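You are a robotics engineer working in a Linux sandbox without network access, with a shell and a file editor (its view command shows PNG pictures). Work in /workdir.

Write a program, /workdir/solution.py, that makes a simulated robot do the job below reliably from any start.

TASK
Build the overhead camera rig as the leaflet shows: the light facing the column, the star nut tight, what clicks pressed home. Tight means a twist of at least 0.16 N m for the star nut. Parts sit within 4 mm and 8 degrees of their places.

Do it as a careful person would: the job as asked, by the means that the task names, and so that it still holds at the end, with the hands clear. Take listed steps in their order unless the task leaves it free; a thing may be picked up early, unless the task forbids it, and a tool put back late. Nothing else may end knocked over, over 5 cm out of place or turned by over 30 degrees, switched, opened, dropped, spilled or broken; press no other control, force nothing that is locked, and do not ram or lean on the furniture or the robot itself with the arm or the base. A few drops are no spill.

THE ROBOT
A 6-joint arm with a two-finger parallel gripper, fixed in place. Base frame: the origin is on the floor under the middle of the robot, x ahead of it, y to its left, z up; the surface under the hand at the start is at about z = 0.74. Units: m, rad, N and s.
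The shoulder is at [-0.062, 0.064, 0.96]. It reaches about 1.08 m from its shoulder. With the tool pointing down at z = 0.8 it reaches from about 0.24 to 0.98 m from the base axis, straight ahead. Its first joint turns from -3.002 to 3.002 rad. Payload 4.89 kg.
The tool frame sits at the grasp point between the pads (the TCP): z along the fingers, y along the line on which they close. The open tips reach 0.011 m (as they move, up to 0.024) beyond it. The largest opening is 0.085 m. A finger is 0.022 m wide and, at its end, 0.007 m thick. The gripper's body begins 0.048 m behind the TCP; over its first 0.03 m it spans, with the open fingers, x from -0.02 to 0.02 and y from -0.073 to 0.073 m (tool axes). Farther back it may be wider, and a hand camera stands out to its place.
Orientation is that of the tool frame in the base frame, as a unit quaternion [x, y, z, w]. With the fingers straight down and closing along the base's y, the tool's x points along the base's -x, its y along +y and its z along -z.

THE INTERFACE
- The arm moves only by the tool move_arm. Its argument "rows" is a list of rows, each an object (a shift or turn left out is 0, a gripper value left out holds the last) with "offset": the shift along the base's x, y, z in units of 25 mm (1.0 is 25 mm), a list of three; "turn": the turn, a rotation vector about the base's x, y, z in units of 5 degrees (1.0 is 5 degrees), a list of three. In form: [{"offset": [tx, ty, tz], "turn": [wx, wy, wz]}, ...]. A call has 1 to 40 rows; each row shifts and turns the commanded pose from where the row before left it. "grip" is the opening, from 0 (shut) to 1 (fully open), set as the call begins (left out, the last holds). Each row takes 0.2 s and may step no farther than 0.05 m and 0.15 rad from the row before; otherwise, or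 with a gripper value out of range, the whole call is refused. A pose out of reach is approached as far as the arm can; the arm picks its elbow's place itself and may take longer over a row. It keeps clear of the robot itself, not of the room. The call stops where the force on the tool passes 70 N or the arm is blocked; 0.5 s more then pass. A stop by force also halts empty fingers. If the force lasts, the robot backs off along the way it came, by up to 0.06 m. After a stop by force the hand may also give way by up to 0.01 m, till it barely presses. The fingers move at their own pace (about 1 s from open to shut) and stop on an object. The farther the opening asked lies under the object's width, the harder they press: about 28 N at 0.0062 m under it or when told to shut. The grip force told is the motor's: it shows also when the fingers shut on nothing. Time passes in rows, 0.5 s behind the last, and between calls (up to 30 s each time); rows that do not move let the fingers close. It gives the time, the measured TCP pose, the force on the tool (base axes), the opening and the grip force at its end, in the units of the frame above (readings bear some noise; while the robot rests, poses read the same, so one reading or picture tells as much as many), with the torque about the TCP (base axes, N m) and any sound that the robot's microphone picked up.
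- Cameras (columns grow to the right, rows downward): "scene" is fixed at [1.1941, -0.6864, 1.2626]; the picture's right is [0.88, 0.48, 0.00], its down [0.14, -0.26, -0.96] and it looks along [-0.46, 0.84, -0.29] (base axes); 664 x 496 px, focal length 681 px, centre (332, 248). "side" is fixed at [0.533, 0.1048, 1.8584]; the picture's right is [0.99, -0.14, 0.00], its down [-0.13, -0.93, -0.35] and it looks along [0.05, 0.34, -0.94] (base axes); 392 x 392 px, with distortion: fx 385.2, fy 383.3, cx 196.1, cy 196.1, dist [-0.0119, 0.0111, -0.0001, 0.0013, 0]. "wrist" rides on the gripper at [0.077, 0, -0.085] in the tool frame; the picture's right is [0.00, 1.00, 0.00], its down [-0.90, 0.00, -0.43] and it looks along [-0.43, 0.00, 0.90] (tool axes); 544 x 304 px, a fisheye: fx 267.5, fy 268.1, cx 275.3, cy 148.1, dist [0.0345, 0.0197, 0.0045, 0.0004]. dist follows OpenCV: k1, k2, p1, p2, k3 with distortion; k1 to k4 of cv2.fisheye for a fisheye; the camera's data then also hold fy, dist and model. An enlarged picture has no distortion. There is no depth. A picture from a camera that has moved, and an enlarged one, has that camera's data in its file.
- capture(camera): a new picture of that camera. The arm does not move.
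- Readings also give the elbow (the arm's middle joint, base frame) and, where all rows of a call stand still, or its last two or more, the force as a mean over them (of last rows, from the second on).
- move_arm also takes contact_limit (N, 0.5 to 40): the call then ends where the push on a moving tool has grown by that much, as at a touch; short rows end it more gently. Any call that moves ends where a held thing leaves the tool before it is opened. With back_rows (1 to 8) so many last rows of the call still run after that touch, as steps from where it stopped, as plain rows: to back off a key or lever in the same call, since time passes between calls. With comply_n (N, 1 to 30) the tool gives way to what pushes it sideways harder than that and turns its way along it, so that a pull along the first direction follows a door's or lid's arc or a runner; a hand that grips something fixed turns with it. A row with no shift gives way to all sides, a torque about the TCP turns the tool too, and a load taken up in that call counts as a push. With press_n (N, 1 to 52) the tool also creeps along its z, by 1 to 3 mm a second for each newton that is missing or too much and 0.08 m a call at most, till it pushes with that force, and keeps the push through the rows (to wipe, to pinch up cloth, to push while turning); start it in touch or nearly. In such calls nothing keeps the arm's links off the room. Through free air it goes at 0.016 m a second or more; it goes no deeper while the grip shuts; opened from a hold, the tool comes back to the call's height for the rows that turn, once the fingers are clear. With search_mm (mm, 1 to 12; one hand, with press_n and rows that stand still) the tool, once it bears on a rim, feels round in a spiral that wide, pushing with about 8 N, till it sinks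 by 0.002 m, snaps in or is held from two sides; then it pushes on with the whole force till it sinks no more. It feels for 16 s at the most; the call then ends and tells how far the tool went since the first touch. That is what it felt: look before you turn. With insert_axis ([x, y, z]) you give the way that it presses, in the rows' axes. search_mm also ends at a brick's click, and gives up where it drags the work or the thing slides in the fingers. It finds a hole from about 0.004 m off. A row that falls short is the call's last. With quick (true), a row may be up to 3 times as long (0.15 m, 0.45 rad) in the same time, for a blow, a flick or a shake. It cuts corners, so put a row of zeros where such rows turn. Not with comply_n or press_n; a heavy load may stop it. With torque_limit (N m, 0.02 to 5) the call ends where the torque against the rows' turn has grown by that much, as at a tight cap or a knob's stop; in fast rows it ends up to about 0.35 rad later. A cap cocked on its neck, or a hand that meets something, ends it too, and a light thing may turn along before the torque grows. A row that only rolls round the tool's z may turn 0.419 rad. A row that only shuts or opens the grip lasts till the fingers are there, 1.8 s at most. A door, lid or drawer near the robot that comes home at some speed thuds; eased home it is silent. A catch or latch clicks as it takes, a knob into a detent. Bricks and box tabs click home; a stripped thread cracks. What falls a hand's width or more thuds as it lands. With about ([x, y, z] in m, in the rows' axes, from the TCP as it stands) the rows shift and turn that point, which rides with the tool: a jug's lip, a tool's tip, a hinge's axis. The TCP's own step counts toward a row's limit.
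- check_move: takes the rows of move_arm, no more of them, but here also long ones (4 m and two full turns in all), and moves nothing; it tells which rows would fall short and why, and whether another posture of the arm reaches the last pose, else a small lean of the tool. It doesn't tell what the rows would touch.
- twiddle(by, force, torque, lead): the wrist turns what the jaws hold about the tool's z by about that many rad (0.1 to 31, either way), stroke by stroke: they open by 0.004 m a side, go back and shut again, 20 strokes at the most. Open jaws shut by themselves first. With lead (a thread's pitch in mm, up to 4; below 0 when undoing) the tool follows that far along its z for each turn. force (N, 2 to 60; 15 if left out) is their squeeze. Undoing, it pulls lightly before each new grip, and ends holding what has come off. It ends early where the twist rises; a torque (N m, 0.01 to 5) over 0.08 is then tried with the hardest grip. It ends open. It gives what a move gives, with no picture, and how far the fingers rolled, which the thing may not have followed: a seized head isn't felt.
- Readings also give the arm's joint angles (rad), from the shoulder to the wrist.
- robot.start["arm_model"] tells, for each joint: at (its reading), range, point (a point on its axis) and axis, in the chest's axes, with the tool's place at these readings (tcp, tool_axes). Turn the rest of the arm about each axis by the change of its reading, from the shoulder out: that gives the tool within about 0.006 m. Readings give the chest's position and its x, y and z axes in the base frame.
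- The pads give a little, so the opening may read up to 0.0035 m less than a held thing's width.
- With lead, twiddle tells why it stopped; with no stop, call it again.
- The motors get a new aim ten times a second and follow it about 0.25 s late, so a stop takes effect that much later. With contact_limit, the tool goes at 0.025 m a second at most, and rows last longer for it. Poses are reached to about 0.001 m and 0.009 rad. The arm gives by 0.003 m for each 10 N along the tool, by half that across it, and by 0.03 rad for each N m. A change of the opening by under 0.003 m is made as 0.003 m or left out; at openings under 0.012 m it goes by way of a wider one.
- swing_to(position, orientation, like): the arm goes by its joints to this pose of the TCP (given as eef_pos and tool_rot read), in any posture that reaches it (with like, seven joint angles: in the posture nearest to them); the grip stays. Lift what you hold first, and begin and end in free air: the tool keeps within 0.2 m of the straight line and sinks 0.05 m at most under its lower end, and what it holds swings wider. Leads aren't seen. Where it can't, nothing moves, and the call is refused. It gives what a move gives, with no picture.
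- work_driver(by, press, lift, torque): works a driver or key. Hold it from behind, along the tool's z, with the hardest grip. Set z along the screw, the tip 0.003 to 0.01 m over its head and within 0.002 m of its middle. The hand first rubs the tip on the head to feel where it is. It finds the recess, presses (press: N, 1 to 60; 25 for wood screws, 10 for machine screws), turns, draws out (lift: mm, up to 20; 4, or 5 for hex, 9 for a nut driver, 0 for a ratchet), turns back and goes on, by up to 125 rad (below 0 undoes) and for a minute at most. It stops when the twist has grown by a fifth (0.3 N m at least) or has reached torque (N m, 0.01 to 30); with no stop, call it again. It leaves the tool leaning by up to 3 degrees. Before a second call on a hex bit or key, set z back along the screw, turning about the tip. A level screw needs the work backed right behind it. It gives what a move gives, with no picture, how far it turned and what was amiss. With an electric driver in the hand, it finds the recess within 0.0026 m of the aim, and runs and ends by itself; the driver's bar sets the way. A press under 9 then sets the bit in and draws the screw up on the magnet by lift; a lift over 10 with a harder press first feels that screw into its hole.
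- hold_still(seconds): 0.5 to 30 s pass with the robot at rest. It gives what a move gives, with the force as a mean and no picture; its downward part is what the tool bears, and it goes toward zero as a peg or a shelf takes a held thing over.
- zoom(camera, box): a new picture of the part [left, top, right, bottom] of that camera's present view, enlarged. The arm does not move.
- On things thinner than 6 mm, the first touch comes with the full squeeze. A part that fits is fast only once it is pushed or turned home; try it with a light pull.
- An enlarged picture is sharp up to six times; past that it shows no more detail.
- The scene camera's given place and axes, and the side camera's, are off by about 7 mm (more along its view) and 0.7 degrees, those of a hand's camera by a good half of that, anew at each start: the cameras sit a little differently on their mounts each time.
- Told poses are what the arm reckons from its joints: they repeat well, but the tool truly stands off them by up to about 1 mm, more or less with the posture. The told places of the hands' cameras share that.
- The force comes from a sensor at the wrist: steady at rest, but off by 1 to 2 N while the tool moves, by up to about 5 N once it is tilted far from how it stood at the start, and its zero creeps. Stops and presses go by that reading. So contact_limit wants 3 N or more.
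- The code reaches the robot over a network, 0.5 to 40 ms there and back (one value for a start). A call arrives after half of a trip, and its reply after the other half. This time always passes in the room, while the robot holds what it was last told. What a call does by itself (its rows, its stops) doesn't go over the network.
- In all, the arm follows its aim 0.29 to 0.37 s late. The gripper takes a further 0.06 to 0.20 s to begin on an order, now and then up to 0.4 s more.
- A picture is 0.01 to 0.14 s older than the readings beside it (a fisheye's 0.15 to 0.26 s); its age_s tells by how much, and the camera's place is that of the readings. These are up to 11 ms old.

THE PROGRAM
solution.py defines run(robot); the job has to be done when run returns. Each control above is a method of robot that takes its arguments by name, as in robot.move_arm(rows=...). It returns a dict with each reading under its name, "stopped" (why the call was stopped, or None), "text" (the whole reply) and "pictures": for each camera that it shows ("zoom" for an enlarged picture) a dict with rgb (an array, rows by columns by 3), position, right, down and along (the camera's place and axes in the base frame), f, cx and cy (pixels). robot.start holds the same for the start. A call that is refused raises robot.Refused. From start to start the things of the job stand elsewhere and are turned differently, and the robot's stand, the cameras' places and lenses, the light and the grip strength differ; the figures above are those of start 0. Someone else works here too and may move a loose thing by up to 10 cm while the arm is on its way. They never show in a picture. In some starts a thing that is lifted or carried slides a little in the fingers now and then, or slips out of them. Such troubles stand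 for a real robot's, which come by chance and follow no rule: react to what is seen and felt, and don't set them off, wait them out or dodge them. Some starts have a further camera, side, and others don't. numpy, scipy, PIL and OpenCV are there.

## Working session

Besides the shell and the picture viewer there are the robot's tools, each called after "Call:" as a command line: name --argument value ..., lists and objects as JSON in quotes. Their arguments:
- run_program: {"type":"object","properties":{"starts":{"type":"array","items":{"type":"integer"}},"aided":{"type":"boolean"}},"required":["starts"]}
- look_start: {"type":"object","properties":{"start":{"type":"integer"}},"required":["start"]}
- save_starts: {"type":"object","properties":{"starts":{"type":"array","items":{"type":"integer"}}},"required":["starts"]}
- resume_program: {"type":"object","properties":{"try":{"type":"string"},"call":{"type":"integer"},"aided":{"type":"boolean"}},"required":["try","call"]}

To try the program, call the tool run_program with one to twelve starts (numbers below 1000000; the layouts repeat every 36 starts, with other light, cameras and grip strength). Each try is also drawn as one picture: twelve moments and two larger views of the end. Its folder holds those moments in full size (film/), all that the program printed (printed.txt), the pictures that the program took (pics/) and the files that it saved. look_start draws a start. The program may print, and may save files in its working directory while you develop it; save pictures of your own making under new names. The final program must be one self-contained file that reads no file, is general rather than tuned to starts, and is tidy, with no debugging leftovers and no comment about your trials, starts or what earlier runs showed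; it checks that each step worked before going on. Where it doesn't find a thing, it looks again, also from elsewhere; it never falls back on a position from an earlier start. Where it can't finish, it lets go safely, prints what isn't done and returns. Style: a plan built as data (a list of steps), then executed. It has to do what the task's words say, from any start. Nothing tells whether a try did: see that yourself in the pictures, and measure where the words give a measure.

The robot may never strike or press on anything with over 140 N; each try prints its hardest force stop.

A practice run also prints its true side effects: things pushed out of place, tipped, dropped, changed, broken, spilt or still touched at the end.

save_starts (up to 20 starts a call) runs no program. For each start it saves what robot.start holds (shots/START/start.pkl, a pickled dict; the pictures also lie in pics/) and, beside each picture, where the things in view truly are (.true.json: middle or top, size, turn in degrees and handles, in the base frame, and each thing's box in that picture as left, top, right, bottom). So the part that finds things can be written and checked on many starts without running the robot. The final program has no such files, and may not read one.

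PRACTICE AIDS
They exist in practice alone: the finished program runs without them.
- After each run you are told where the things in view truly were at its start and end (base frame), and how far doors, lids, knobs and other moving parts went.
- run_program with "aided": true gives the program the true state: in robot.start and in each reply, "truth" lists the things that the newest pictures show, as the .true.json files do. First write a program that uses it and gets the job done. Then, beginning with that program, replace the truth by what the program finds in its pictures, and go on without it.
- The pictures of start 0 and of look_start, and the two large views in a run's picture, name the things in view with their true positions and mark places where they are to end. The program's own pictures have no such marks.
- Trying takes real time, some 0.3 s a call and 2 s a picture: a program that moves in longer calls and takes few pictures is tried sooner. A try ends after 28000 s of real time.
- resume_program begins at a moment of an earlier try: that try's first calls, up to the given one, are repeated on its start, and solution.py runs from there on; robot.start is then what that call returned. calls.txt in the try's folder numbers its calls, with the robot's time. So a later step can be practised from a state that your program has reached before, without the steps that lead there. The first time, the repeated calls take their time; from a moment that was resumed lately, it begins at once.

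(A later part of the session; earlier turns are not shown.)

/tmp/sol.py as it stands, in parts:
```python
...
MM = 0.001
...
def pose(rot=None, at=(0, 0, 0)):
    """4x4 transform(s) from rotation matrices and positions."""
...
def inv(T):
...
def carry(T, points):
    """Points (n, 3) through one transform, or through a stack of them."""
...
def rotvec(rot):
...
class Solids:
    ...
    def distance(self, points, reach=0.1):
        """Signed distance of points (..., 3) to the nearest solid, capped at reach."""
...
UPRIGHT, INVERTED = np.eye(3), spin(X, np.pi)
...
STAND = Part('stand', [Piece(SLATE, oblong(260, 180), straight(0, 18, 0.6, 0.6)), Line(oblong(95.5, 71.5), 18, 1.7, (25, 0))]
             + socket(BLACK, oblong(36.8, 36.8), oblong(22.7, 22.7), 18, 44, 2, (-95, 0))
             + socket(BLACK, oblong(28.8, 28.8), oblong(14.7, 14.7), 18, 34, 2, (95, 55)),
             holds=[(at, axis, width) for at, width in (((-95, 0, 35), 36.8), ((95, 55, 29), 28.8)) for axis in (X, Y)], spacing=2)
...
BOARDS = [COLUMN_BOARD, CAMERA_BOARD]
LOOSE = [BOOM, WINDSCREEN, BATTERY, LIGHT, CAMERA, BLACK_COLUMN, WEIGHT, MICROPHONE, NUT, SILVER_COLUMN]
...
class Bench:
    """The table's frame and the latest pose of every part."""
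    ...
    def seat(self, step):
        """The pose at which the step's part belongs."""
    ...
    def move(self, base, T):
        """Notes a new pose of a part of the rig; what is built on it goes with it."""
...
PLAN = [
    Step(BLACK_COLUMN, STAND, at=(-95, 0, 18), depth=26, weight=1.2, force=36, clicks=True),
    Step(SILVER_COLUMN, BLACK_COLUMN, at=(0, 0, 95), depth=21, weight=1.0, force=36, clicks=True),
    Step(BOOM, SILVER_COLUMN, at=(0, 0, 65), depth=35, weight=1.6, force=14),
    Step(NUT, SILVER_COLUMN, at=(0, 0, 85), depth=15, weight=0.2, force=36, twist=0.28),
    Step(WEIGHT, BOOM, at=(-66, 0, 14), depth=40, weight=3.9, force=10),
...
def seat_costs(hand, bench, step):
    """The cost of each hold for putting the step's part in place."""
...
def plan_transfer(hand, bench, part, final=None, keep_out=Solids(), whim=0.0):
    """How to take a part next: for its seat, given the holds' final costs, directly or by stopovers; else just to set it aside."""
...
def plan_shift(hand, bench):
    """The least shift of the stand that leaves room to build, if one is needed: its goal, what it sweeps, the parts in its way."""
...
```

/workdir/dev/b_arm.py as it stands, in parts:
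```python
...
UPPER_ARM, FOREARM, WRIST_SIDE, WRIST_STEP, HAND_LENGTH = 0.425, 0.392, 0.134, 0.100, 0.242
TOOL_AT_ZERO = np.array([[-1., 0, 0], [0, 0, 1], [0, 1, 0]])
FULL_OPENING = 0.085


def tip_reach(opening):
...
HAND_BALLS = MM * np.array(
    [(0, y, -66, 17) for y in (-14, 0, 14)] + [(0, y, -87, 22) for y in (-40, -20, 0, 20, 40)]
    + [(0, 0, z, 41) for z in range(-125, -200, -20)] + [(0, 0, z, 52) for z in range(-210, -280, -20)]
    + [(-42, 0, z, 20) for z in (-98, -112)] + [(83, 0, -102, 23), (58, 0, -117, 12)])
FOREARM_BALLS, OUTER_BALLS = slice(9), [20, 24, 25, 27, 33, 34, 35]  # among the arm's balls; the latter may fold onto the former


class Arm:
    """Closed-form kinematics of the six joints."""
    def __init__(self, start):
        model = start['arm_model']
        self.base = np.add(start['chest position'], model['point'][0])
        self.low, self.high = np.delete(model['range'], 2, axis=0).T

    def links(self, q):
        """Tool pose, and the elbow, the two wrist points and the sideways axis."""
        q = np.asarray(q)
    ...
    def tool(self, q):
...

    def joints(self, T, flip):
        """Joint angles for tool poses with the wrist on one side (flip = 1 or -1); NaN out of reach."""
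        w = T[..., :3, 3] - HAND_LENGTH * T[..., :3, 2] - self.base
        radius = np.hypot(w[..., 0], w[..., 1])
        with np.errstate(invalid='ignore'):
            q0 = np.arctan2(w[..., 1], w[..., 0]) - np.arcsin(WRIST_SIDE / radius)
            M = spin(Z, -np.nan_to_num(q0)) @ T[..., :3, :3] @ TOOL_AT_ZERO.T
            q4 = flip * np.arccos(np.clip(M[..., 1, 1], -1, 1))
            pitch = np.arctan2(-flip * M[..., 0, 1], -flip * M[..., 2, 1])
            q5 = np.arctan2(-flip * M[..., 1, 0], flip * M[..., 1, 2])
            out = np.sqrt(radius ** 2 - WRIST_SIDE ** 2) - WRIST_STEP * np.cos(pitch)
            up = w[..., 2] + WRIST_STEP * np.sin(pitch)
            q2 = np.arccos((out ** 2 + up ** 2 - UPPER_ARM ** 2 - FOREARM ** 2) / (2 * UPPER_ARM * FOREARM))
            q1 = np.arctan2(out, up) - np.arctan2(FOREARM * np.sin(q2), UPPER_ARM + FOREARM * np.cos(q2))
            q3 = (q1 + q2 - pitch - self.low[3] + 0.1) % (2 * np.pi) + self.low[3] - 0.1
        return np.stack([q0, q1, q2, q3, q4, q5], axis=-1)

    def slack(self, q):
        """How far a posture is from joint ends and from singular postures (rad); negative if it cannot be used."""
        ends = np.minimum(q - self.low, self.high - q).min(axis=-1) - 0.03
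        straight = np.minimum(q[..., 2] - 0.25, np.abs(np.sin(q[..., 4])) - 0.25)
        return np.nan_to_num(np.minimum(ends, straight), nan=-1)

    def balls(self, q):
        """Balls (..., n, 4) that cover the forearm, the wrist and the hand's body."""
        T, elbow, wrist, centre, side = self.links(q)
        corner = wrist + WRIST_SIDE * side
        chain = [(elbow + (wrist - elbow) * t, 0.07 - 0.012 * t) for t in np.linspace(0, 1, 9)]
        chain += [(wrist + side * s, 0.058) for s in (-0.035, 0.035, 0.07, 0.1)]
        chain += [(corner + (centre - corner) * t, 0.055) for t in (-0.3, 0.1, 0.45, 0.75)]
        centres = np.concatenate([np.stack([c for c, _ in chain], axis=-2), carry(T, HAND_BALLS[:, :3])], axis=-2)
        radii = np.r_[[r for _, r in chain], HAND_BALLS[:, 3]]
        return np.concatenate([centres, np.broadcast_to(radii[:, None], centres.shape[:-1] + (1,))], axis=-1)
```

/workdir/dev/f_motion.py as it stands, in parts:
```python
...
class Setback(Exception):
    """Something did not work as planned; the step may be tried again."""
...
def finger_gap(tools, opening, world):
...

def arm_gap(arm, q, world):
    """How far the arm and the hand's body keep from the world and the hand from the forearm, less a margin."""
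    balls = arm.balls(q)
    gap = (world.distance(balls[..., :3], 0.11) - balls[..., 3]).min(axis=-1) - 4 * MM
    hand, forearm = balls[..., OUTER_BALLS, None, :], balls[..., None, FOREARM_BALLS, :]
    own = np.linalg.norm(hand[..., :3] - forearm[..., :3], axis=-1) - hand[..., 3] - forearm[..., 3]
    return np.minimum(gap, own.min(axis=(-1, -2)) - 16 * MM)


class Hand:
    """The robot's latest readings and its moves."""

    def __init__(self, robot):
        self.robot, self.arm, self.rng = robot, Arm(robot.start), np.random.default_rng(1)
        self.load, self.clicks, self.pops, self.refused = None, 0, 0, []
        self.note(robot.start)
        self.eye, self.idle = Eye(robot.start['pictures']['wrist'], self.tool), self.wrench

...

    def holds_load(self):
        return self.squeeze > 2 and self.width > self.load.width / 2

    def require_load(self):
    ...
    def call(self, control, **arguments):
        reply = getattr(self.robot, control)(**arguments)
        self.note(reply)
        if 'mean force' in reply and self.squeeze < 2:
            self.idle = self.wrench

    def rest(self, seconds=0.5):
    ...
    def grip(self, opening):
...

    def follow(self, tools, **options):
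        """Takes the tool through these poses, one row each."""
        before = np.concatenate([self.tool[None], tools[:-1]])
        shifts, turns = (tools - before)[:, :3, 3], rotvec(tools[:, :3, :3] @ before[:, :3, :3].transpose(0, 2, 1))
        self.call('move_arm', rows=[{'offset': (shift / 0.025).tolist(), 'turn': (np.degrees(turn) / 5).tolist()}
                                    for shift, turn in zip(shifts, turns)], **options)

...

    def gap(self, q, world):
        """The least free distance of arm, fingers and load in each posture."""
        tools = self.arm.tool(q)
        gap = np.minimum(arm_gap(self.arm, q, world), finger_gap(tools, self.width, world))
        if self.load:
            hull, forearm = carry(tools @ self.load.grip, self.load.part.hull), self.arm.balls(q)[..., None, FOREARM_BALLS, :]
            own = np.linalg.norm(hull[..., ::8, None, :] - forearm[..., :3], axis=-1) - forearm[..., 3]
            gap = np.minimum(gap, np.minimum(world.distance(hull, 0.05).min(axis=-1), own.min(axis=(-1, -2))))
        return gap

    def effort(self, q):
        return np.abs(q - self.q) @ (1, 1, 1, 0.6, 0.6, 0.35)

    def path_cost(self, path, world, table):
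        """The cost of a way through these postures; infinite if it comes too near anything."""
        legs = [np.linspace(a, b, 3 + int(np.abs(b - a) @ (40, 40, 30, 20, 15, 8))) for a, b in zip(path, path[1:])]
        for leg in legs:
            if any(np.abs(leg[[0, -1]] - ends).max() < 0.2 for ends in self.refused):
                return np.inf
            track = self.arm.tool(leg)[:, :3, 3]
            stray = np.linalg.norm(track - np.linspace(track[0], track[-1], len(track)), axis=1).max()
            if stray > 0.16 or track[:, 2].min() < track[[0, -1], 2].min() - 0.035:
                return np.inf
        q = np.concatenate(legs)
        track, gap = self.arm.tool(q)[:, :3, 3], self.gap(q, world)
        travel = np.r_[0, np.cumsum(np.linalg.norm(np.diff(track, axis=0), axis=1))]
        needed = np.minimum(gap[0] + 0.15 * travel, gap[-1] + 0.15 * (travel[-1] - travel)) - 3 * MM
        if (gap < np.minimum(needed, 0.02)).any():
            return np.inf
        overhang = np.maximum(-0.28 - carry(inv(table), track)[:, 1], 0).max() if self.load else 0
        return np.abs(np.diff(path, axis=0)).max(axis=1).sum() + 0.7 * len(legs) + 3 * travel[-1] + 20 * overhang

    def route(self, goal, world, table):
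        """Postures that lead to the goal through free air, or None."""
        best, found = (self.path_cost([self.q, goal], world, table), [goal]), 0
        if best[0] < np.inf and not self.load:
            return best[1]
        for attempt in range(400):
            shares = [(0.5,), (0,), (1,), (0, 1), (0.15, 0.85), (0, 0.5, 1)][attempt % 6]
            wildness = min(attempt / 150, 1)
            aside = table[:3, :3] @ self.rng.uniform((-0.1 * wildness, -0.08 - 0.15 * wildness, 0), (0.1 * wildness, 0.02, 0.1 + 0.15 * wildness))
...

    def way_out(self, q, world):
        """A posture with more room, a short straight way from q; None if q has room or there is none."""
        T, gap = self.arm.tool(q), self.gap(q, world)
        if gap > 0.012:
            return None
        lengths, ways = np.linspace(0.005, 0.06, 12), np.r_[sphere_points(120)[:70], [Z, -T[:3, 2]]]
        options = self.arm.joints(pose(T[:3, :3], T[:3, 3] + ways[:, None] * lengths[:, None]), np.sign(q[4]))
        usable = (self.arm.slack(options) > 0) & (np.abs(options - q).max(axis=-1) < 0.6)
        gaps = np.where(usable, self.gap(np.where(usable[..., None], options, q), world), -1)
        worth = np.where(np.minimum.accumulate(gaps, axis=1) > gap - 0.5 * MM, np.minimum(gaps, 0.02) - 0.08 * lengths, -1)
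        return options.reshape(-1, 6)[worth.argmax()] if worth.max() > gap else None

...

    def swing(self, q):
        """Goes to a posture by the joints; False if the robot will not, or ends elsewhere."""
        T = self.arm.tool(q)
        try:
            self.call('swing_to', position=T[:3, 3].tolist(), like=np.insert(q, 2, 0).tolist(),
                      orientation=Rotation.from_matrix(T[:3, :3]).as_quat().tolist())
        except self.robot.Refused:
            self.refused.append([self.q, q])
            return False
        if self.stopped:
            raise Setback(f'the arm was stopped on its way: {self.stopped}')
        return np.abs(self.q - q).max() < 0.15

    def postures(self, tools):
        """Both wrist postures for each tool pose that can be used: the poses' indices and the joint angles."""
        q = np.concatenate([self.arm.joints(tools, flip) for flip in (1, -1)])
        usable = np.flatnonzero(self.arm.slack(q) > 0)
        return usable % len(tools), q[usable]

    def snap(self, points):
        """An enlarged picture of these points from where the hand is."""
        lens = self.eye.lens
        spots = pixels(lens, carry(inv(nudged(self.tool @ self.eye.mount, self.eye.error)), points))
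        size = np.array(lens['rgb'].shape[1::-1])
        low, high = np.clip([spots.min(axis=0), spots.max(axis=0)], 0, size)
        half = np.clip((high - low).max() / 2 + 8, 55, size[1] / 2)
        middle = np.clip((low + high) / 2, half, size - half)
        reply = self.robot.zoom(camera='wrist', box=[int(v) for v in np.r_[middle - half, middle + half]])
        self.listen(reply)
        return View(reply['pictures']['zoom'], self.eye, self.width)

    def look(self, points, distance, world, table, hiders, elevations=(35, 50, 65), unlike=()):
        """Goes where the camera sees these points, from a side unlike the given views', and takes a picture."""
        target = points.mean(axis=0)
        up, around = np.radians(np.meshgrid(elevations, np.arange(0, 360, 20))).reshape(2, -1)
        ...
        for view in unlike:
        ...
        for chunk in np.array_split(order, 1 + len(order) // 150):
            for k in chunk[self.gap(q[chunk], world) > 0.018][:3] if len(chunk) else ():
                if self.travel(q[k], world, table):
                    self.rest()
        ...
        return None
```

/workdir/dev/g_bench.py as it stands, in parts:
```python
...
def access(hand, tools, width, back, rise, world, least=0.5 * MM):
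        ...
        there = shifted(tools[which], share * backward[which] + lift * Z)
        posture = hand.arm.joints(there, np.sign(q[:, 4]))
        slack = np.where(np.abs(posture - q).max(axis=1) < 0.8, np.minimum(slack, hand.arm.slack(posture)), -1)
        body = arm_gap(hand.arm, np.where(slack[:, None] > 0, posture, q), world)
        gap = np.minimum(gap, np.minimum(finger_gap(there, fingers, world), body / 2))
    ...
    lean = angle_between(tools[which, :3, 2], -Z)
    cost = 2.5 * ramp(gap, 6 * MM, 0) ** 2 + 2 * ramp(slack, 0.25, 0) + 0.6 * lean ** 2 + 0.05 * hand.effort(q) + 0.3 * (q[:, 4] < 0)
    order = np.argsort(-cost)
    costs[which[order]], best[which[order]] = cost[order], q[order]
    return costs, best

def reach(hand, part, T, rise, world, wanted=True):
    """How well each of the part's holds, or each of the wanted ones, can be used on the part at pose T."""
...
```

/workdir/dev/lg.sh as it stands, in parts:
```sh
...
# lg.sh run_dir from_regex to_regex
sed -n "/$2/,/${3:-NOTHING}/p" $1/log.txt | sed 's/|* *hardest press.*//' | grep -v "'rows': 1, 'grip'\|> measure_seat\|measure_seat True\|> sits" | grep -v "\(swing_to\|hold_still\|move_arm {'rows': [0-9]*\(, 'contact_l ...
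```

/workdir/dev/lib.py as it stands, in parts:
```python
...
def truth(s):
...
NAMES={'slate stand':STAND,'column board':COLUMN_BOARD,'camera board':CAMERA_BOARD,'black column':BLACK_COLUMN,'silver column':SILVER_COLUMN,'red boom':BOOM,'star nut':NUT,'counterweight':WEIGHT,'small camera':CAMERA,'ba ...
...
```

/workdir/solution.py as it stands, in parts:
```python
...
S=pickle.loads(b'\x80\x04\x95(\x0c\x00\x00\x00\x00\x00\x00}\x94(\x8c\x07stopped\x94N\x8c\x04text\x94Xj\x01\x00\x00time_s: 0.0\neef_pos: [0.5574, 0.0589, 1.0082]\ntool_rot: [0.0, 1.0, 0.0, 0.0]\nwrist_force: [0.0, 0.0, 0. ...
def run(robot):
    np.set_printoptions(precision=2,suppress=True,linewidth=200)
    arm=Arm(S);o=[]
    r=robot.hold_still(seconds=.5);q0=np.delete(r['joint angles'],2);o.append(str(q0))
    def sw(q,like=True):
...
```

```bash
cd /workdir; grep -c REFUSED runs/027_start*/log.txt; for s in 0 1 2 3 5 6 7; do echo start $s; grep -h REFUSED runs/027_start$s/log.txt | sed 's/REFUSED swing_to it found no way there; nothing moved//' | cut -c1-120 | head -8; done; cat runs/029_start7/x.txt runs/030_start7/x.txt runs/028_start0/x.txt 2>/dev/null | cut -c1-200 | head -60; cat solution.py | head -60
```

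```text
runs/027_start0/log.txt:0
runs/027_start1/log.txt:0
runs/027_start12/log.txt:60
runs/027_start2/log.txt:3
runs/027_start3/log.txt:1
runs/027_start5/log.txt:0
runs/027_start6/log.txt:13
runs/027_start7/log.txt:30
start 0
start 1
start 2
1000.2     [ 0.65 -0.12  2.35  3.1   1.73 -0.14] [0.8  0.77 1.99 4.43 2.04 0.01]
1002.0     [ 0.74  0.35  2.24  3.86  1.91 -0.06] [0.8  0.77 1.99 4.43 2.04 0.01]
1664.5     [1.27 0.75 1.19 0.78 1.69 3.  ] [ 0.8  -0.33  2.02  2.29  1.83 -1.27]
start 3
 939.0     [ 0.48  0.04  2.3   3.41  1.47 -0.11] [0.6  0.57 2.12 4.   1.49 0.02]
start 5
start 6
 840.6     [ 0.14  0.57  1.46  2.14  1.59 -1.39] [ 0.74  0.49  1.96  3.94  1.79 -0.  ]
 842.4     [ 0.15  0.51  1.33  1.93  1.62 -1.41] [ 0.75  0.68  1.81  4.04  1.79 -0.01]
 842.4     [ 0.15  0.51  1.33  1.93  1.62 -1.41] [0.76 0.46 2.02 4.05 1.84 0.02]
 844.5     [ 0.25  0.3   1.53  2.14  1.66 -1.19] [ 0.71  0.53  1.94  3.81  1.85 -0.19]
 844.5     [ 0.25  0.3   1.53  2.14  1.66 -1.19] [0.76 0.68 1.83 4.08 1.84 0.02]
 846.3     [ 0.29  0.09  1.68  2.27  1.66 -1.04] [ 0.68  0.44  2.01  3.84  1.81 -0.16]
 905.5     [0.21 0.48 1.52 2.24 1.64 0.1 ] [0.7  0.48 1.9  3.71 1.84 0.05]
 905.5     [0.21 0.48 1.52 2.24 1.64 0.1 ] [0.75 0.7  1.76 4.04 1.83 0.02]
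start 7
 376.1     [ 0.85  0.66  1.52  0.08 -0.51  0.16] [ 1.22  0.41  1.92  2.83  1.17 -1.17]
 376.1     [ 0.85  0.66  1.52  0.08 -0.51  0.16] [ 1.1   0.59  1.27  1.86  1.22 -0.36]
 377.9     [ 0.8   0.4   1.83  0.06 -0.46  0.54] [ 1.12  0.87  0.92  1.11  1.25 -0.95]
 379.7     [ 0.67  0.36  1.81 -0.5  -0.27  0.04] [ 1.29  0.93  0.88  1.57  1.72 -1.95]
 379.7     [ 0.67  0.36  1.81 -0.5  -0.27  0.04] [ 0.7   0.57  1.7   0.08  0.29 -0.04]
 379.7     [ 0.67  0.36  1.81 -0.5  -0.27  0.04] [0.66 0.5  1.77 0.17 0.28 0.18]
 381.0     [ 0.67  0.36  1.81 -0.51 -0.27  0.03] [0.59 0.12 1.96 0.27 0.3  0.15]
 381.0     [ 0.67  0.36  1.81 -0.51 -0.27  0.03] [ 0.97  0.64  1.01  0.91  1.16 -0.95]
[ 1.04  1.32  0.32 -0.71 -1.53 -0.04]
ok [ 1.   1.1  0.5 -0.6 -1.4  0. ] [ 1.   1.1  0.5 -0.6 -1.4  0. ] [0.4  0.86 0.92] 355.4
ok [ 0.9  0.7  1.2 -0.3 -0.9  0. ] [ 0.9  0.7  1.2 -0.3 -0.9  0. ] [0.3  0.76 0.97] 357.0
ok [ 0.8  0.4  1.8 -0.5 -0.3  0. ] [ 0.8  0.4  1.8 -0.5 -0.3  0. ] [0.09 0.56 1.01] 358.6
ok [ 0.8  0.4  1.8 -0.5  0.3  0. ] [ 0.8   0.4   1.8  -0.51  0.3  -0.01] [0.05 0.51 1.14] 360.1
ok [0.8 0.4 1.8 0.1 0.3 0. ] [ 0.8   0.4   1.8   0.09  0.3  -0.01] [0.06 0.52 1.07] 361.7
ok [ 0.8  0.4  1.8  0.1 -0.3  0. ] [ 0.8   0.4   1.8   0.11 -0.3   0.01] [0.14 0.61 1.  ] 363.2
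ok [ 0.8  0.4  1.8  1.  -0.3  0. ] [ 0.8   0.4   1.8   1.   -0.3  -0.01] [0.21 0.67 1.05] 365.1
ok [0.8 0.4 1.8 1.  0.3 0. ] [ 0.8   0.4   1.8   1.    0.3  -0.01] [0.11 0.58 1.  ] 366.6
ok [ 0.8  0.4  1.8  1.  -0.3  0. ] [ 0.8   0.4   1.8   1.   -0.3  -0.01] [0.21 0.67 1.05] 368.2
ok [ 0.8  0.4  1.8  2.  -0.3  0. ] [ 0.8   0.4   1.8   2.   -0.3  -0.01] [0.21 0.68 1.17] 370.1
ok [0.8 0.4 1.8 2.  0.3 0. ] [0.8  0.4  1.8  2.   0.3  0.01] [0.19 0.66 1.03] 371.7
ok [ 0.8  0.4  1.8  2.  -0.5  0. ] [ 0.8   0.4   1.8   2.01 -0.5   0.01] [0.23 0.67 1.21] 373.4
ok [0.8 0.4 1.8 2.  0.6 0. ] [ 0.8   0.4   1.8   2.    0.6  -0.01] [0.21 0.63 0.97] 375.5
ok [0.8 0.4 1.8 2.  1.4 0. ] [0.8 0.4 1.8 2.  1.4 0. ] [0.31 0.5  0.87] 377.3
[ 0.67  0.36  1.81 -0.51 -0.27  0.02]
REF [ 0.7   0.57  1.7   0.08  0.29 -0.04] [0.14 0.55 1.02] e; nothing moved
REF [0.66 0.5  1.77 0.17 0.28 0.18] [0.15 0.53 1.03] e; nothing moved
ok [ 0.67  0.36  1.81 -0.5   0.3   0.04] [ 0.67  0.36  1.81 -0.51  0.3   0.02] [0.11 0.5  1.15] 381.9
REF [0.67 0.36 1.81 0.08 0.3  0.04] [0.12 0.51 1.09] e; nothing moved
ok [ 0.7   0.57  1.7   0.08 -0.3   0.  ] [ 0.7   0.57  1.7   0.07 -0.3  -0.01] [0.23 0.62 0.94] 384.9
REF [ 0.67  0.36  1.81 -0.5   0.6   0.04] [0.11 0.46 1.21] e; nothing moved
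REF [0.8 0.4 1.8 0.1 0.3 0. ] [0.06 0.52 1.07] e; nothing moved
REF [ 0.7   0.57  1.7   0.08  0.5  -0.04] [0.13 0.51 1.05] e; nothing moved
REF [ 0.7   0.47  1.7   0.08  0.29 -0.04] [0.14 0.54 1.07] e; nothing moved
REF [0.67 0.36 1.81 0.08 0.3  0.04] [0.12 0.51 1.09] e; nothing moved
REF [ 0.7   0.57  1.7   0.08  0.29 -0.04] [0.14 0.55 1.02] e; nothing moved
REF [ 1.29  0.93  0.88  1.57  1.72 -1.95] [0.18 0.76 0.86] e; nothing moved
(31,) 32.9/3.1 r32.9/2.8 r32.9/2.4 up32.9/2.9 dn32.9/2.5
(39, 31) 39.1/0.0 32.9/2.9 r32.9/2.7 r32.9/2.9 up32.9/2.5 dn32.9/3.1
(30,) 32.0/3.2 r32.0/3.5 r32.0/3.7 up32.0/3.5 dn32.0/3.8
(37, 34, 30) 37.3/0.1 34.5/0.4! 29.2/0.1 r31.5/2.9 r29.9/0.0 up31.5/6.6! dn33.6/7.3!
(29,) 31.5/8.4! r30.4/5.7 r30.8/5.8 up30.4/5.4 dn30.8/5.2
(38, 30) 38.0/0.1 32.0/3.6 r32.0/3.5 r32.0/3.7 up32.0/3.8 dn32.0/3.7
(31,) 31.5/4.0 r31.5/3.7 r31.5/3.9 up31.5/3.9 dn31.5/3.8
(39, 31) 39.1/0.0 32.9/2.8 r32.9/3.0 r32.9/2.5 up32.9/2.7 dn32.9/2.4
(30,) 30.8/4.0 r31.5/4.4 r31.3/4.0 up31.3/4.1 dn31.3/3.8
(37, 34, 30) 36.8/0.0 34.5/1.1 34.0/7.4! r31.5/3.6 r31.5/3.7 up31.5/3.6 dn31.5/4.1
(29,) 30.8/5.2 r30.8/5.4 r30.8/5.7 up30.8/5.2 dn30.8/5.1
(38, 30) 38.0/0.0 32.0/3.8 r32.0/3.9 r32.0/3.5 up32.0/3.2 dn32.0/3.4
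(31,) 33.6/6.4! r32.4/2.8 r32.4/3.7 up32.4/3.3 dn32.4/2.8
(39, 31) 38.9/0.0 32.4/2.9 r32.4/2.6 r32.4/2.8 up32.4/3.0 dn32.4/3.3
(30,) 32.0/3.7 r32.0/4.4 r32.0/4.0 up32.0/3.3 dn32.0/4.0
(37, 34, 30) 37.3/0.1 34.5/0.8! 32.0/3.7 r32.0/3.5 r32.0/3.7 up32.0/3.7 dn32.0/3.8
(29,) 31.3/8.6 r31.3/4.0 r31.3/5.5 up31.3/5.2 dn31.3/5.1
(38, 30) 38.4/0.0 32.9/8.9! r37.3/0.6 r31.3/4.5 up40.0/0.0 dn31.5/10.2!
"""Builds the overhead camera rig: finds each part with the hand camera, seats it, and checks that it sits."""
import re
from collections import namedtuple
from copy import copy
from functools import cache, cached_property

import cv2
import numpy as np
from scipy.spatial.transform import Rotation


# ---------------------------------------------------------------- geometry

MM = 0.001
X, Y, Z = np.eye(3)


def unit(v):
    v = np.asarray(v, float)
    return v / (np.linalg.norm(v, axis=-1, keepdims=True) + 1e-12)


def pose(rot=None, at=(0, 0, 0)):
    """4x4 transform(s) from rotation matrices and positions."""
    rot, at = np.eye(3) if rot is None else np.asarray(rot), np.asarray(at, float)
    T = np.zeros(np.broadcast_shapes(rot.shape[:-2], at.shape[:-1]) + (4, 4))
    T[..., :3, :3], T[..., :3, 3], T[..., 3, 3] = rot, at, 1
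    return T


def spin(axis, angle):
    """Rotation matrix (or matrices) about an axis."""
    vec = np.asarray(angle, float)[..., None] * np.asarray(axis, float)
    size = np.linalg.norm(vec, axis=-1)[..., None, None]
    cross = np.cross(np.eye(3), vec[..., None, :])
    return np.eye(3) + np.sinc(size / np.pi) * cross + np.sinc(size / 2 / np.pi) ** 2 / 2 * cross @ cross


def turned(axis, degrees):
    return pose(spin(axis, np.radians(degrees)))


def shifted(T, offset):
    T = np.array(T)
    T[..., :3, 3] += offset
    return T


def inv(T):
    rot = np.swapaxes(T[..., :3, :3], -1, -2)
    return pose(rot, -np.einsum('...ij,...j->...i', rot, T[..., :3, 3]))


def carry(T, points):
    """Points (n, 3) through one transform, or through a stack of them."""
    return points @ np.swapaxes(T[..., :3, :3], -1, -2) + T[..., None, :3, 3]


def rotvec(rot):
    return Rotation.from_matrix(rot).as_rotvec()
```

```bash
cd /workdir; cat > dev/t5.py <<'EOF'
from lib import *
class H(Hand):
    def __init__(s): s.arm=Arm(pickle.load(open('shots/0/start.pkl','rb')));s.q=np.array([.7,.3,1.6,1.8,1.57,0]);s.rng=np.random.default_rng(0);s.refused=[];s.load=None;s.width=.085
if os.environ.get('NOFLIP'):
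    def _p(self,tools):
        q=self.arm.joints(tools,1);u=np.flatnonzero(self.arm.slack(q)>0);return u,q[u]
    H.postures=_p
PART={p.name:p for p in LOOSE+BOARDS+[STAND]}
def load(d):
    table,P=pickle.load(open(d+'/poses.pkl','rb'));bench=Bench(table,np.array([.06,0,.96]));bench.poses={PART[n]:T for n,T in P.items()};return bench
if __name__=='__main__':
  for d in sys.argv[1:]:
    bench=load(d);table=bench.table
    h=H();t=time.time();out=[d[14:]];r=plan_shift(h,bench)
    if r:
        g=inv(table)@r[0];e=inv(table)@bench.poses[STAND];out.append(f'shift {(g-e)[:2,3].round(3)/MM} {np.degrees(rotvec(g[:3,:3]@e[:3,:3].T)[2]):.0f} {[p.name for p in r[2]]}');bench.move(STAND,r[0])
    for step in PLAN:
        o=step.part.name[:3]
        for k in range(4):
            tr=plan_transfer(h,bench,step.part,seat_costs(h,bench,step));o+=f' {tr.cost:.1f}'+('F' if tr.q[4]<0 else '')
            if tr.stopover is None: break
            bench.poses[step.part]=tr.stopover;o+='>'
        out.append(o);bench.poses[step.part]=bench.seat(step);bench.rig.append(step.part)
    print(' '.join(out),f'{time.time()-t:.0f}s',flush=True)
EOF
grep -n "arm.base\|self.base" dev/b_arm.py | head -3; (python3 dev/t5.py runs/010_start* > /tmp/a.txt &  NOFLIP=1 python3 dev/t5.py runs/010_start* > /tmp/b.txt; wait); paste -d'\n' /tmp/a.txt /tmp/b.txt
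```

```text
38:        self.base = np.add(start['chest position'], model['point'][0])
46:        elbow = self.base + UPPER_ARM * (np.sin(q[..., 1:2]) * ahead + np.cos(q[..., 1:2]) * Z)
58:        w = T[..., :3, 3] - HAND_LENGTH * T[..., :3, 2] - self.base
1 bla 0.2 sil 0.2 boo inf sta 0.7 cou 0.4 cam inf bat 1.9 mic 2.9 win 0.5 lig 8.8> 3.0F 7s
1 shift [0. 0.] -14 [] bla 0.2 sil 0.2 boo inf sta 0.7 cou 0.5 cam inf bat 1.9 mic 2.8 win 0.5 lig 3.8 7s
13 bla 0.1 sil 0.2 boo 1.4 sta 4.7> 0.8 cou 0.4 cam 1.4 bat 2.2 mic 3.4 win 0.4 lig 11.3> 4.7> 1.4 16s
13 bla 0.1 sil 0.2 boo 1.4 sta 4.7> 0.8 cou 0.4 cam 1.4 bat 2.2 mic 3.8 win 0.4 lig 11.4> 4.3> 1.0 12s
14 bla 0.2 sil 0.2 boo 2.0 sta 0.5 cou 2.3 cam 1.8 bat 2.2 mic 3.5 win 0.4 lig 7.5> 0.3 9s
14 bla 0.2 sil 0.2 boo 2.0 sta 0.5 cou 2.3 cam 1.8 bat 2.2 mic 3.5 win 0.4 lig 8.1> 3.7 10s
15 bla 0.2 sil 0.5 boo 1.7 sta 0.8 cou 0.5 cam 4.3> 1.4 bat 1.8 mic 3.0 win 1.4 lig 7.6> 3.0F 8s
15 bla 0.2 sil 0.5 boo 1.7 sta 0.8 cou 0.5 cam 4.3> 1.4 bat 1.8 mic 3.0 win 1.4 lig 9.4> 4.5 9s
16 bla 0.1 sil 0.2 boo 1.5 sta inf cou 0.9 cam 0.4 bat 1.8 mic 8.8> 2.8 win inf lig inf 20s
16 bla 0.1 sil 0.2 boo 1.5 sta inf cou 0.9 cam 0.4 bat 1.8 mic 8.8> 2.8 win inf lig inf 13s
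17 shift [  0. -30.] 0 [] bla 0.2 sil 0.4 boo 1.5 sta 0.9 cou 1.4 cam 2.7 bat 2.0 mic 4.0 win 0.5 lig 9.1> 4.8 20s
17 shift [  0. -30.] 0 [] bla 0.2 sil 0.4 boo 1.5 sta 0.9 cou 1.4 cam 2.7 bat 2.0 mic 4.0 win 0.5 lig 10.2> 5.9> 0.4 13s
18 shift [ -0. -60.] -0 [] bla 0.1 sil 0.2 boo 1.5 sta 0.9 cou 0.7 cam 3.5> 1.3 bat 1.8 mic 4.3 win 0.4 lig 3.1> 0.8 16s
18 shift [ -0. -60.] -0 [] bla 0.1 sil 0.2 boo 1.5 sta 0.9 cou 0.7 cam 3.5> 1.3 bat 1.8 mic 4.3 win 0.4 lig 3.1> 0.8 11s
2 bla 0.2 sil 0.5 boo 1.3 sta 4.7> 0.9 cou 1.7 cam 0.4 bat 1.8 mic 3.0 win 2.1 lig 13.5> 8.3> 3.0F 17s
2 bla 0.2 sil 0.5 boo 1.3 sta 4.7> 0.9 cou 1.7 cam 0.4 bat 1.8 mic 3.0 win 2.1 lig 15.9> 10.7> 5.3 15s
3 bla 0.1 sil 0.5 boo 1.3 sta 3.9> 0.8 cou 1.0 cam 3.8> 1.3 bat 1.8 mic 3.0 win 2.9 lig 8.3> 3.0F 13s
3 bla 0.1 sil 0.5 boo 1.3 sta 3.9> 0.8 cou 1.0 cam 3.8> 1.3 bat 1.8 mic 3.0 win 2.9 lig 10.5> 4.7 14s
48 bla 0.2 sil 0.4 boo 1.8 sta 7.5> 0.9 cou 1.5 cam 0.6 bat 2.0 mic inf win 0.6 lig 13.2> 8.7> 3.2F 17s
48 bla 0.2 sil 0.4 boo 1.8 sta 7.5> 0.9 cou 1.5 cam 0.6 bat 2.0 mic inf win 0.6 lig 16.6> 9.9> 4.2 15s
5 shift [0. 0.] 14 [] bla 0.1 sil 0.2 boo 2.1 sta 6.1> 0.9 cou 0.9 cam 0.4 bat 1.8 mic 3.0 win 0.3 lig 11.1> 6.6> 1.0 17s
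5 shift [0. 0.] 14 [] bla 0.1 sil 0.2 boo 2.1 sta 6.1> 0.9 cou 0.9 cam 0.4 bat 1.8 mic 3.0 win 0.3 lig 11.1> 6.6> 1.0 13s
7 shift [  0. -60.] 0 [] bla 0.3 sil 0.2 boo 2.2 sta 7.8F> 0.8 cou 1.6 cam 3.8> 1.3 bat 2.7 mic 3.4 win 0.2 lig 4.2 21s
7 shift [  0. -60.] 0 [] bla 0.3 sil 0.2 boo 2.2 sta inf cou 1.6 cam 3.8> 1.3 bat 2.7 mic 3.4 win 0.2 lig 8.5> 4.2 20s
```

```bash
cd /workdir; python3 - <<'EOF'
import pickle,numpy as np,glob
np.set_printoptions(precision=2,suppress=True,linewidth=200)
for s in list(range(20))+list(range(36,56)):
    d=pickle.load(open(f'shots/{s}/start.pkl','rb'));print(s,round(d['joint angles'][0],2),end=' | ')
EOF
grep -h REFUSED runs/027_start12/log.txt | sed 's/REFUSED swing_to it found no way there; nothing moved//' | awk 'NR%6==0' | cut -c1-120; ls shots/12/pics
```

```text
0 1.09 | 1 0.15 | 2 0.51 | 3 0.07 | 4 0.89 | 5 -0.41 | 6 0.13 | 7 -0.15 | 8 1.41 | 9 0.79 | 10 0.41 | 11 0.15 | 12 -0.51 | 13 1.2 | 14 1.15 | 15 0.83 | 16 1.33 | 17 -1.9 | 18 1.16 | 19 0.65 | 36 0.07 | 37 1.14 | 38 1.11 | 39 0.04 | 40 -0.27 | 41 0.04 | 42 0.3 | 43 0.93 | 44 0.99 | 45 0.63 | 46 0.52 | 47 0.01 | 48 -2.0 | 49 0.3 | 50 -0.28 | 51 0.32 | 52 0.41 | 53 -1.87 | 54 1.27 | 55 0.16 |   23.3     [-1.92  0.23  1.19  1.67  1.5  -1.93] [-1.97  0.29  0.96  1.53  1.55 -2.39]
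  26.6     [-1.92  0.56  0.56  1.4   1.55 -2.79] [-2.02  0.38  0.98  1.55  1.5  -2.82]
 520.1     [-2.   -0.07  1.73  1.71  1.23  1.77] [-2.2  -0.08  1.77  1.75  1.02  1.86]
 520.1     [-2.   -0.07  1.73  1.71  1.23  1.77] [-2.05 -0.1   1.62  1.75  1.24  1.54]
 520.1     [-2.   -0.07  1.73  1.71  1.23  1.77] [-2.04 -0.24  1.89  1.92  1.37  1.73]
 520.1     [-2.   -0.07  1.73  1.71  1.23  1.77] [-2.49 -0.05  1.81  1.9   0.73  2.36]
 524.9     [-1.98  0.18  1.44  1.64  1.23  0.58] [-2.45  0.51  1.09  1.32  0.83  1.01]
 526.7     [-1.95  0.21  1.33  1.56  1.31  0.79] [-2.29  0.19  1.33  1.49  1.06  1.24]
 528.2     [-1.93  0.25  1.1   1.37  1.31  0.81] [-2.14  0.53  0.63  1.02  1.09  0.78]
 528.2     [-1.93  0.25  1.1   1.37  1.31  0.81] [-2.1   0.26  0.78  0.98  1.26  0.64]
000_scene.json
000_scene.png
000_scene.true.json
000_side.json
000_side.png
000_side.true.json
000_wrist.json
000_wrist.png
000_wrist.true.json
```

View /workdir/shots/12/pics/000_scene.png

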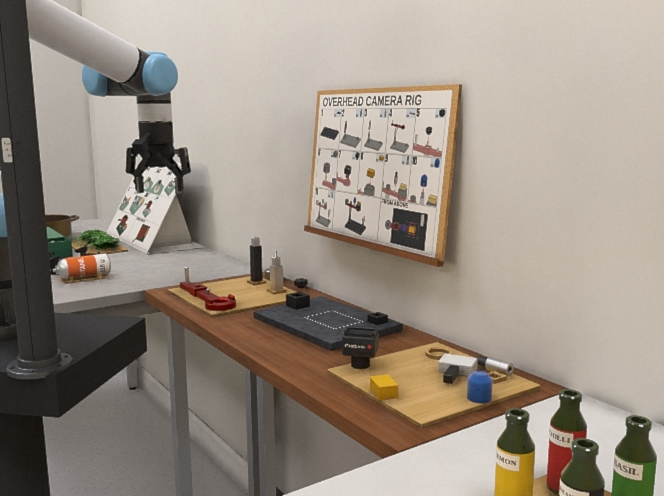

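```bash
cd /workdir; cat > dev/q.py <<'EOF'
from lib import *
arm=Arm(pickle.load(open('shots/0/start.pkl','rb')))
for s in range(20):
    t=truth(s);out=[]
    for n,v in t.items():
        if n in NAMES and 'centre' in v:
            q=arm.joints(pose(INVERTED,np.array(v['centre'])),1);out.append((q[0],np.linalg.norm(np.array(v['centre'])[:2]-arm.base[:2]),n))
    print(s,'q0 %.2f %s .. %.2f'%(min(out)[0],min(out)[2],max(out)[0]),'r %.2f..%.2f'%(min(o[1] for o in out),max(o[1] for o in out)))
EOF
python3 dev/q.py; python3 - <<'EOF'
import re,numpy as np
np.set_printoptions(precision=2,suppress=True,linewidth=200)
G=[];S=[]
for l in open('/workdir/runs/027_start12/log.txt'):
    if 'REFUSED' in l:
        a,b=re.findall(r'\[([^\]]*)\]',l);S.append(np.fromstring(a,sep=' '));G.append(np.fromstring(b,sep=' '))
G=np.array(G);S=np.array(S);print(G[np.argsort(-G[:,0])][:8]);print(np.unique(S,axis=0)[:8])
EOF
```

```text
0 q0 -0.02 foam windscreen .. 1.04 r 0.68..0.93
1 q0 0.07 microphone .. 0.97 r 0.67..0.98
2 q0 -0.09 foam windscreen .. 1.20 r 0.51..0.86
3 q0 0.04 small camera .. 1.13 r 0.57..0.93
4 q0 -0.12 foam windscreen .. 0.96 r 0.54..0.88
5 q0 -0.05 microphone .. 0.98 r 0.62..0.89
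6 q0 0.09 battery pack .. 1.13 r 0.61..0.97
7 q0 0.07 small camera .. 1.28 r 0.69..0.93
8 q0 0.15 video light .. 1.22 r 0.57..0.83
9 q0 -0.00 foam windscreen .. 1.07 r 0.67..0.98
10 q0 -0.04 video light .. 1.02 r 0.52..0.92
11 q0 -0.07 foam windscreen .. 1.12 r 0.57..0.89
12 q0 -1.84 battery pack .. -0.64 r 0.46..0.84
13 q0 -0.02 small camera .. 0.91 r 0.60..0.97
14 q0 0.09 microphone .. 1.13 r 0.70..0.95
15 q0 -0.05 battery pack .. 1.09 r 0.57..0.93
16 q0 0.15 video light .. 1.07 r 0.52..0.85
17 q0 -1.85 foam windscreen .. -0.66 r 0.46..0.86
18 q0 0.01 small camera .. 1.08 r 0.69..0.94
19 q0 -0.14 small camera .. 1.15 r 0.53..0.89
[[-1.91  0.33  0.87  1.22  1.31  0.83]
 [-1.92  0.31  1.15  1.75  1.53 -2.33]
 [-1.93  0.38  1.23  1.94  1.54 -2.79]
 [-1.93  0.38  1.23  1.94  1.54 -2.79]
 [-1.93  0.45  1.1   1.83  1.53 -2.79]
 [-1.93  0.45  1.1   1.83  1.53 -2.79]
 [-1.93  0.38  1.23  1.94  1.54 -2.79]
 [-1.97  0.29  0.96  1.53  1.55 -2.39]]
[[-2.   -0.07  1.73  1.71  1.23  1.77]
 [-1.98  0.18  1.44  1.64  1.23  0.58]
 [-1.96  0.02  1.67  1.86  1.45 -1.12]
 [-1.95  0.21  1.33  1.56  1.31  0.79]
 [-1.93  0.25  1.1   1.37  1.31  0.81]
 [-1.93  0.5   0.78  1.57  1.54 -2.8 ]
 [-1.92  0.04  1.79  1.94  1.18  1.92]
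 [-1.92  0.22  1.4   1.87  1.5  -1.92]]
```

```bash
cd /workdir; python3 - <<'EOF'
import re
def sub(f,a,b,n=1):
    s=open(f).read(); assert s.count(a)>=1,(f,a); assert n!=1 or s.count(a)==1,(f,a,s.count(a)); open(f,'w').write(s.replace(a,b))
B='dev/b_arm.py'
sub(B,"FULL_OPENING = 0.085\n","FULL_OPENING = 0.085\nMAST_SIDE = -1.93  # past this angle of the first joint the arm meets the mast on its stand\n")
sub(B,"""axis=0).T

""","""axis=0).T
        self.low[0] = max(self.low[0], MAST_SIDE)

""")
sub(B,'''    def joints(self, T, flip):
        """Joint angles for tool poses with the wrist on one side (flip = 1 or -1); NaN out of reach."""''','''    def joints(self, T):
        """Joint angles for tool poses, with the elbow up and the wrist on the side on which it starts; NaN out of reach."""''')
sub(B,"q4 = flip * np.arccos","q4 = np.arccos")
sub(B,"np.arctan2(-flip * M[..., 0, 1], -flip * M[..., 2, 1])","np.arctan2(-M[..., 0, 1], -M[..., 2, 1])")
sub(B,"np.arctan2(-flip * M[..., 1, 0], flip * M[..., 1, 2])","np.arctan2(-M[..., 1, 0], M[..., 1, 2])")
sub(B,"np.abs(np.sin(q[..., 4])) - 0.25)","np.sin(q[..., 4]) - 0.25)")
sub(B,"""FOREARM_BALLS, OUTER_BALLS = slice(9), [20, 24, 25, 27, 33, 34, 35]  # among the arm's balls; the latter may fold onto the former
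""","""OUTER_BALLS = HAND_BALLS[[3, 7, 8, 10, 16, 17, 18]]  # those that may fold onto the forearm
""")
s=open(B).read()
i=s.index("    def balls(self, q):")
s=s[:i]+'''    def forearm_gap(self, q, points):
        """How far points (..., n, 3) keep from the forearm in each posture."""
        _, elbow, wrist, _, _ = self.links(q)
        along, offsets = (wrist - elbow)[..., None, :], points - elbow[..., None, :]
        share = np.clip((offsets * along).sum(axis=-1) / FOREARM ** 2, 0, 1)
        return np.linalg.norm(offsets - share[..., None] * along, axis=-1) - (0.07 - 0.012 * share)

    def gap(self, q, world):
        """How far the arm and the hand's body keep from the world, and the hand from the forearm, less a margin."""
        T, elbow, wrist, centre, side = self.links(q)
        corner = wrist + WRIST_SIDE * side
        chain = [(elbow + (wrist - elbow) * t, 0.07 - 0.012 * t) for t in np.linspace(0, 1, 9)]
        chain += [(wrist + side * s, 0.058) for s in (-0.035, 0.035, 0.07, 0.1)]
        chain += [(corner + (centre - corner) * t, 0.055) for t in (-0.3, 0.1, 0.45, 0.75)]
        centres = np.concatenate([np.stack([c for c, _ in chain], axis=-2), carry(T, HAND_BALLS[:, :3])], axis=-2)
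        gaps = world.distance(centres, 0.11) - np.r_[[r for _, r in chain], HAND_BALLS[:, 3]]
        own = self.forearm_gap(q, carry(T, OUTER_BALLS[:, :3])) - OUTER_BALLS[:, 3]
        return np.minimum(gaps.min(axis=-1) - 4 * MM, own.min(axis=-1) - 16 * MM)
'''
open(B,'w').write(s)

F='dev/f_motion.py'
s=open(F).read()
i=s.index("def arm_gap(arm, q, world):");j=s.index("class Hand:")
s=s[:i]+s[j:]
i=s.index("    def gap(self, q, world):");j=s.index("    def way_out(self")
s=s[:i]+'''    def gap(self, q, world):
        """The least free distance of arm, fingers and load in each posture."""
        tools = self.arm.tool(q)
        gap = np.minimum(self.arm.gap(q, world), finger_gap(tools, self.width, world))
        if self.load:
            hull = carry(tools @ self.load.grip, self.load.part.hull)
            gap = np.minimum(gap, np.minimum(world.distance(hull, 0.05), self.arm.forearm_gap(q, hull)).min(axis=-1))
        return gap

    def effort(self, q):
        return np.abs(q - self.q) @ (1, 1, 1, 0.6, 0.6, 0.35)

    def path_cost(self, path, world, table):
        """The cost of a way through these postures; infinite if it comes too near anything."""
        legs = [np.linspace(a, b, 3 + int(np.abs(b - a) @ (40, 40, 30, 20, 15, 8))) for a, b in zip(path, path[1:])]
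        q = np.concatenate(legs)
        if any(np.abs(q[3:] - barred).max(axis=1).min() < 0.12 for barred in self.barred):
            return np.inf
        track, gap = self.arm.tool(q)[:, :3, 3], self.gap(q, world)
        travel = np.r_[0, np.cumsum(np.linalg.norm(np.diff(track, axis=0), axis=1))]
        needed = np.minimum(gap[0] + 0.15 * travel, gap[-1] + 0.15 * (travel[-1] - travel)) - 3 * MM
        if (gap < np.minimum(needed, 0.02)).any():
            return np.inf
        overhang = np.maximum(-0.28 - carry(inv(table), track)[:, 1], 0).max() if self.load else 0
        return np.abs(np.diff(path, axis=0)).max(axis=1).sum() + 0.7 * len(legs) + 3 * travel[-1] + 20 * overhang

    def detour(self, goal, table, shares, wildness):
        """Random postures at these shares of the way to the goal, drawn up and away from the wall."""
        low, high = np.array([(0, -0.08, 0), (0, 0.02, 0.1)]) + wildness * np.array([(-0.2, -0.25, 0), (0.2, 0, 0.25)])
        aside = self.rng.uniform(low, high) + 0.3 * wildness * self.rng.uniform(low, high, (len(shares), 3))
        q = self.q + np.outer(shares, goal - self.q)
        q[:, 3:] += self.rng.normal(size=(len(q), 3)) * 0.6 * wildness * self.rng.random()
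        line = self.tool[:3, 3] + np.outer(shares, self.arm.tool(goal)[:3, 3] - self.tool[:3, 3])
        return self.arm.joints(pose(self.arm.tool(q)[:, :3, :3], line + aside @ table[:3, :3].T))

    def route(self, goal, world, table):
        """Postures that lead to the goal through free air, or None."""
        best, found = (self.path_cost([self.q, goal], world, table), [goal]), 0
        if best[0] < np.inf and not self.load:
            return best[1]
        for attempt in range(600):
            shares = [(0.5,), (0,), (1,), (0, 1), (0.15, 0.85), (0, 0.5, 1)][attempt % 6]
            vias = self.detour(goal, table, shares, min(attempt / 200, 1) * self.rng.random() ** 0.5)
            if (self.arm.slack(vias) < 0).any() or self.gap(vias, world).min() < 0.01:
                continue
            cost = self.path_cost([self.q, *vias, goal], world, table)
            best, found = min(best, (cost, [*vias, goal]), key=lambda option: option[0]), found + (cost < np.inf)
            if found >= 6 or (found and attempt > 60):
                break
        return best[1] if best[0] < np.inf else None

'''+s[j:]
i=s.index("    def swing(self, q):");j=s.index("    def snap(self")
s=s[:i]+'''    def swing(self, q):
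        """Goes to a posture by the joints, in halves if the way is too curved or is refused; False if it does not get there."""
        way = self.arm.tool(np.linspace(self.q, q, 20))
        track = way[:, :3, 3]
        stray = np.linalg.norm(track - np.linspace(track[0], track[-1], len(track)), axis=1).max()
        if stray < 0.15 and track[:, 2].min() > track[[0, -1], 2].min() - 0.035:
            try:
                self.call('swing_to', position=track[-1].tolist(), like=np.insert(q, 2, 0).tolist(),
                          orientation=Rotation.from_matrix(way[-1, :3, :3]).as_quat().tolist())
                if self.stopped:
                    raise Setback(f'the arm was stopped on its way: {self.stopped}')
                return np.abs(self.q - q).max() < 0.15
            except self.robot.Refused:
                if np.abs(q - self.q).max() < 0.5:
                    self.barred.append(q)
                    return False
        return self.swing((self.q + q) / 2) and self.swing(q)

    def postures(self, tools):
        """The tool poses that can be used: their indices and their joint angles."""
        q = self.arm.joints(tools)
        usable = np.flatnonzero(self.arm.slack(q) > 0)
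        return usable, q[usable]

'''+s[j:]
open(F,'w').write(s)
sub(F,"self.load, self.clicks, self.pops, self.refused = None, 0, 0, []","self.load, self.clicks, self.pops, self.barred = None, 0, 0, []")
sub(F,"ways[:, None] * lengths[:, None]), np.sign(q[4]))","ways[:, None] * lengths[:, None]))")
sub(F,"""            for k in chunk[self.gap(q[chunk], world) > 0.018][:3] if len(chunk) else ():
""","""            for k in chunk[self.roomy(q[chunk], world)][:3] if len(chunk) else ():
""")
sub(F,"""    def effort(self, q):""","""    def roomy(self, q, world):
        \"\"\"Which postures leave room to open and shut the fingers.\"\"\"
        gaps = [finger_gap(self.arm.tool(q), opening, world) for opening in (0, FULL_OPENING / 2)]
        return np.min([self.gap(q, world) - 0.008, *gaps], axis=0) > 0.01

    def effort(self, q):""")
sub(F,"""    def holds_load(self):
        return self.squeeze > 2 and self.width > self.load.width / 2
""","""    def holds_load(self):
        return self.squeeze > (1 if self.load.part.squash else 2) and self.width > self.load.width / 2
""")
sub(F,"if 'mean force' in reply and self.squeeze < 2:","if 'mean force' in reply and self.squeeze < 1:")
sub(F,"""    def follow(self, tools""","""    def cradle(self, opening):
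        \"\"\"Shuts the fingers to an opening on something soft and lets them come to rest; False if they do not.\"\"\"
        self.grip(opening)
        readings = [(self.width, self.squeeze)]
        for _ in range(5):
            self.rest()
            readings.append((self.width, self.squeeze))
            if len(readings) > 2 and (np.ptp(readings[-3:], axis=0) < (1.2 * MM, 2)).all():
                return True
        return False

    def follow(self, tools""")

G='dev/g_bench.py'
sub(G,"hand.arm.joints(there, np.sign(q[:, 4]))","hand.arm.joints(there)")
sub(G,"arm_gap(hand.arm, np.where","hand.arm.gap(np.where")
sub(G," + 0.3 * (q[:, 4] < 0)\n    order = np.argsort(-cost)\n    costs[which[order]], best[which[order]] = cost[order], q[order]\n    return costs, best","\n    costs[which] = cost\n    return costs")
EOF
grep -n "\.q\b" dev/g_bench.py dev/h_plan.py dev/j_job.py dev/log.py | cut -c1-170
```

```text
dev/h_plan.py:60:    return Transfer(totals[place][k], here.poses[k], holds.widths[k], holds.backs[k], here.q[k], places[place])
dev/h_plan.py:69:    return Transfer(here.costs[k], here.poses[k], holds.widths[k], holds.backs[k], here.q[k], None)
dev/j_job.py:38:        self.go(shifted(tool, -transfer.back * tool[:3, 2]), transfer.q)
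dev/j_job.py:188:        q = np.tile(hand.q, (121, 1))
dev/j_job.py:192:        blocked = q[gaps < min(2 * MM, gaps[np.abs(q[:, 5] - hand.q[5]).argmin()] - MM), 5]
dev/j_job.py:193:        return max([q[0, 5], *blocked[blocked < hand.q[5]] + 0.05]), min([q[-1, 5], *blocked[blocked > hand.q[5]] - 0.05])
dev/j_job.py:207:        back = np.floor((hand.q[5] - self.free_roll()[0]) / point) * point
dev/j_job.py:218:            if self.free_roll()[1] - hand.q[5] < 0.8:
dev/j_job.py:220:            start, end = hand.q[5], self.free_roll()[1]
dev/j_job.py:228:                if end - hand.q[5] < 0.03 or (creep > 8 and hand.twist < 0.07):
dev/j_job.py:231:            height -= (hand.q[5] - start) / 2 / np.pi * PITCH
dev/log.py:18:            except s.r.Refused as e: _say('   REFUSED',k,str(e)[:200],_B[0].hand.q,np.delete(a.get('like',[0]*7),2));raise
dev/log.py:64:    _say('   transfer',part.name,round(r.cost,2),'w',r.width,'z',r.hold[:3,2],'at',r.hold[:3,3]/MM,'q',r.q,'stop',None if r.stopover is None else ((inv(benc
dev/log.py:94:        load=h.load and (h.load.part.name,*h.load[1:]),clicks=(h.clicks,h.pops),eye=(h.eye.mount,h.eye.error,h.eye.cast),idle=h.idle,rng=h.rng.bit_generator
```

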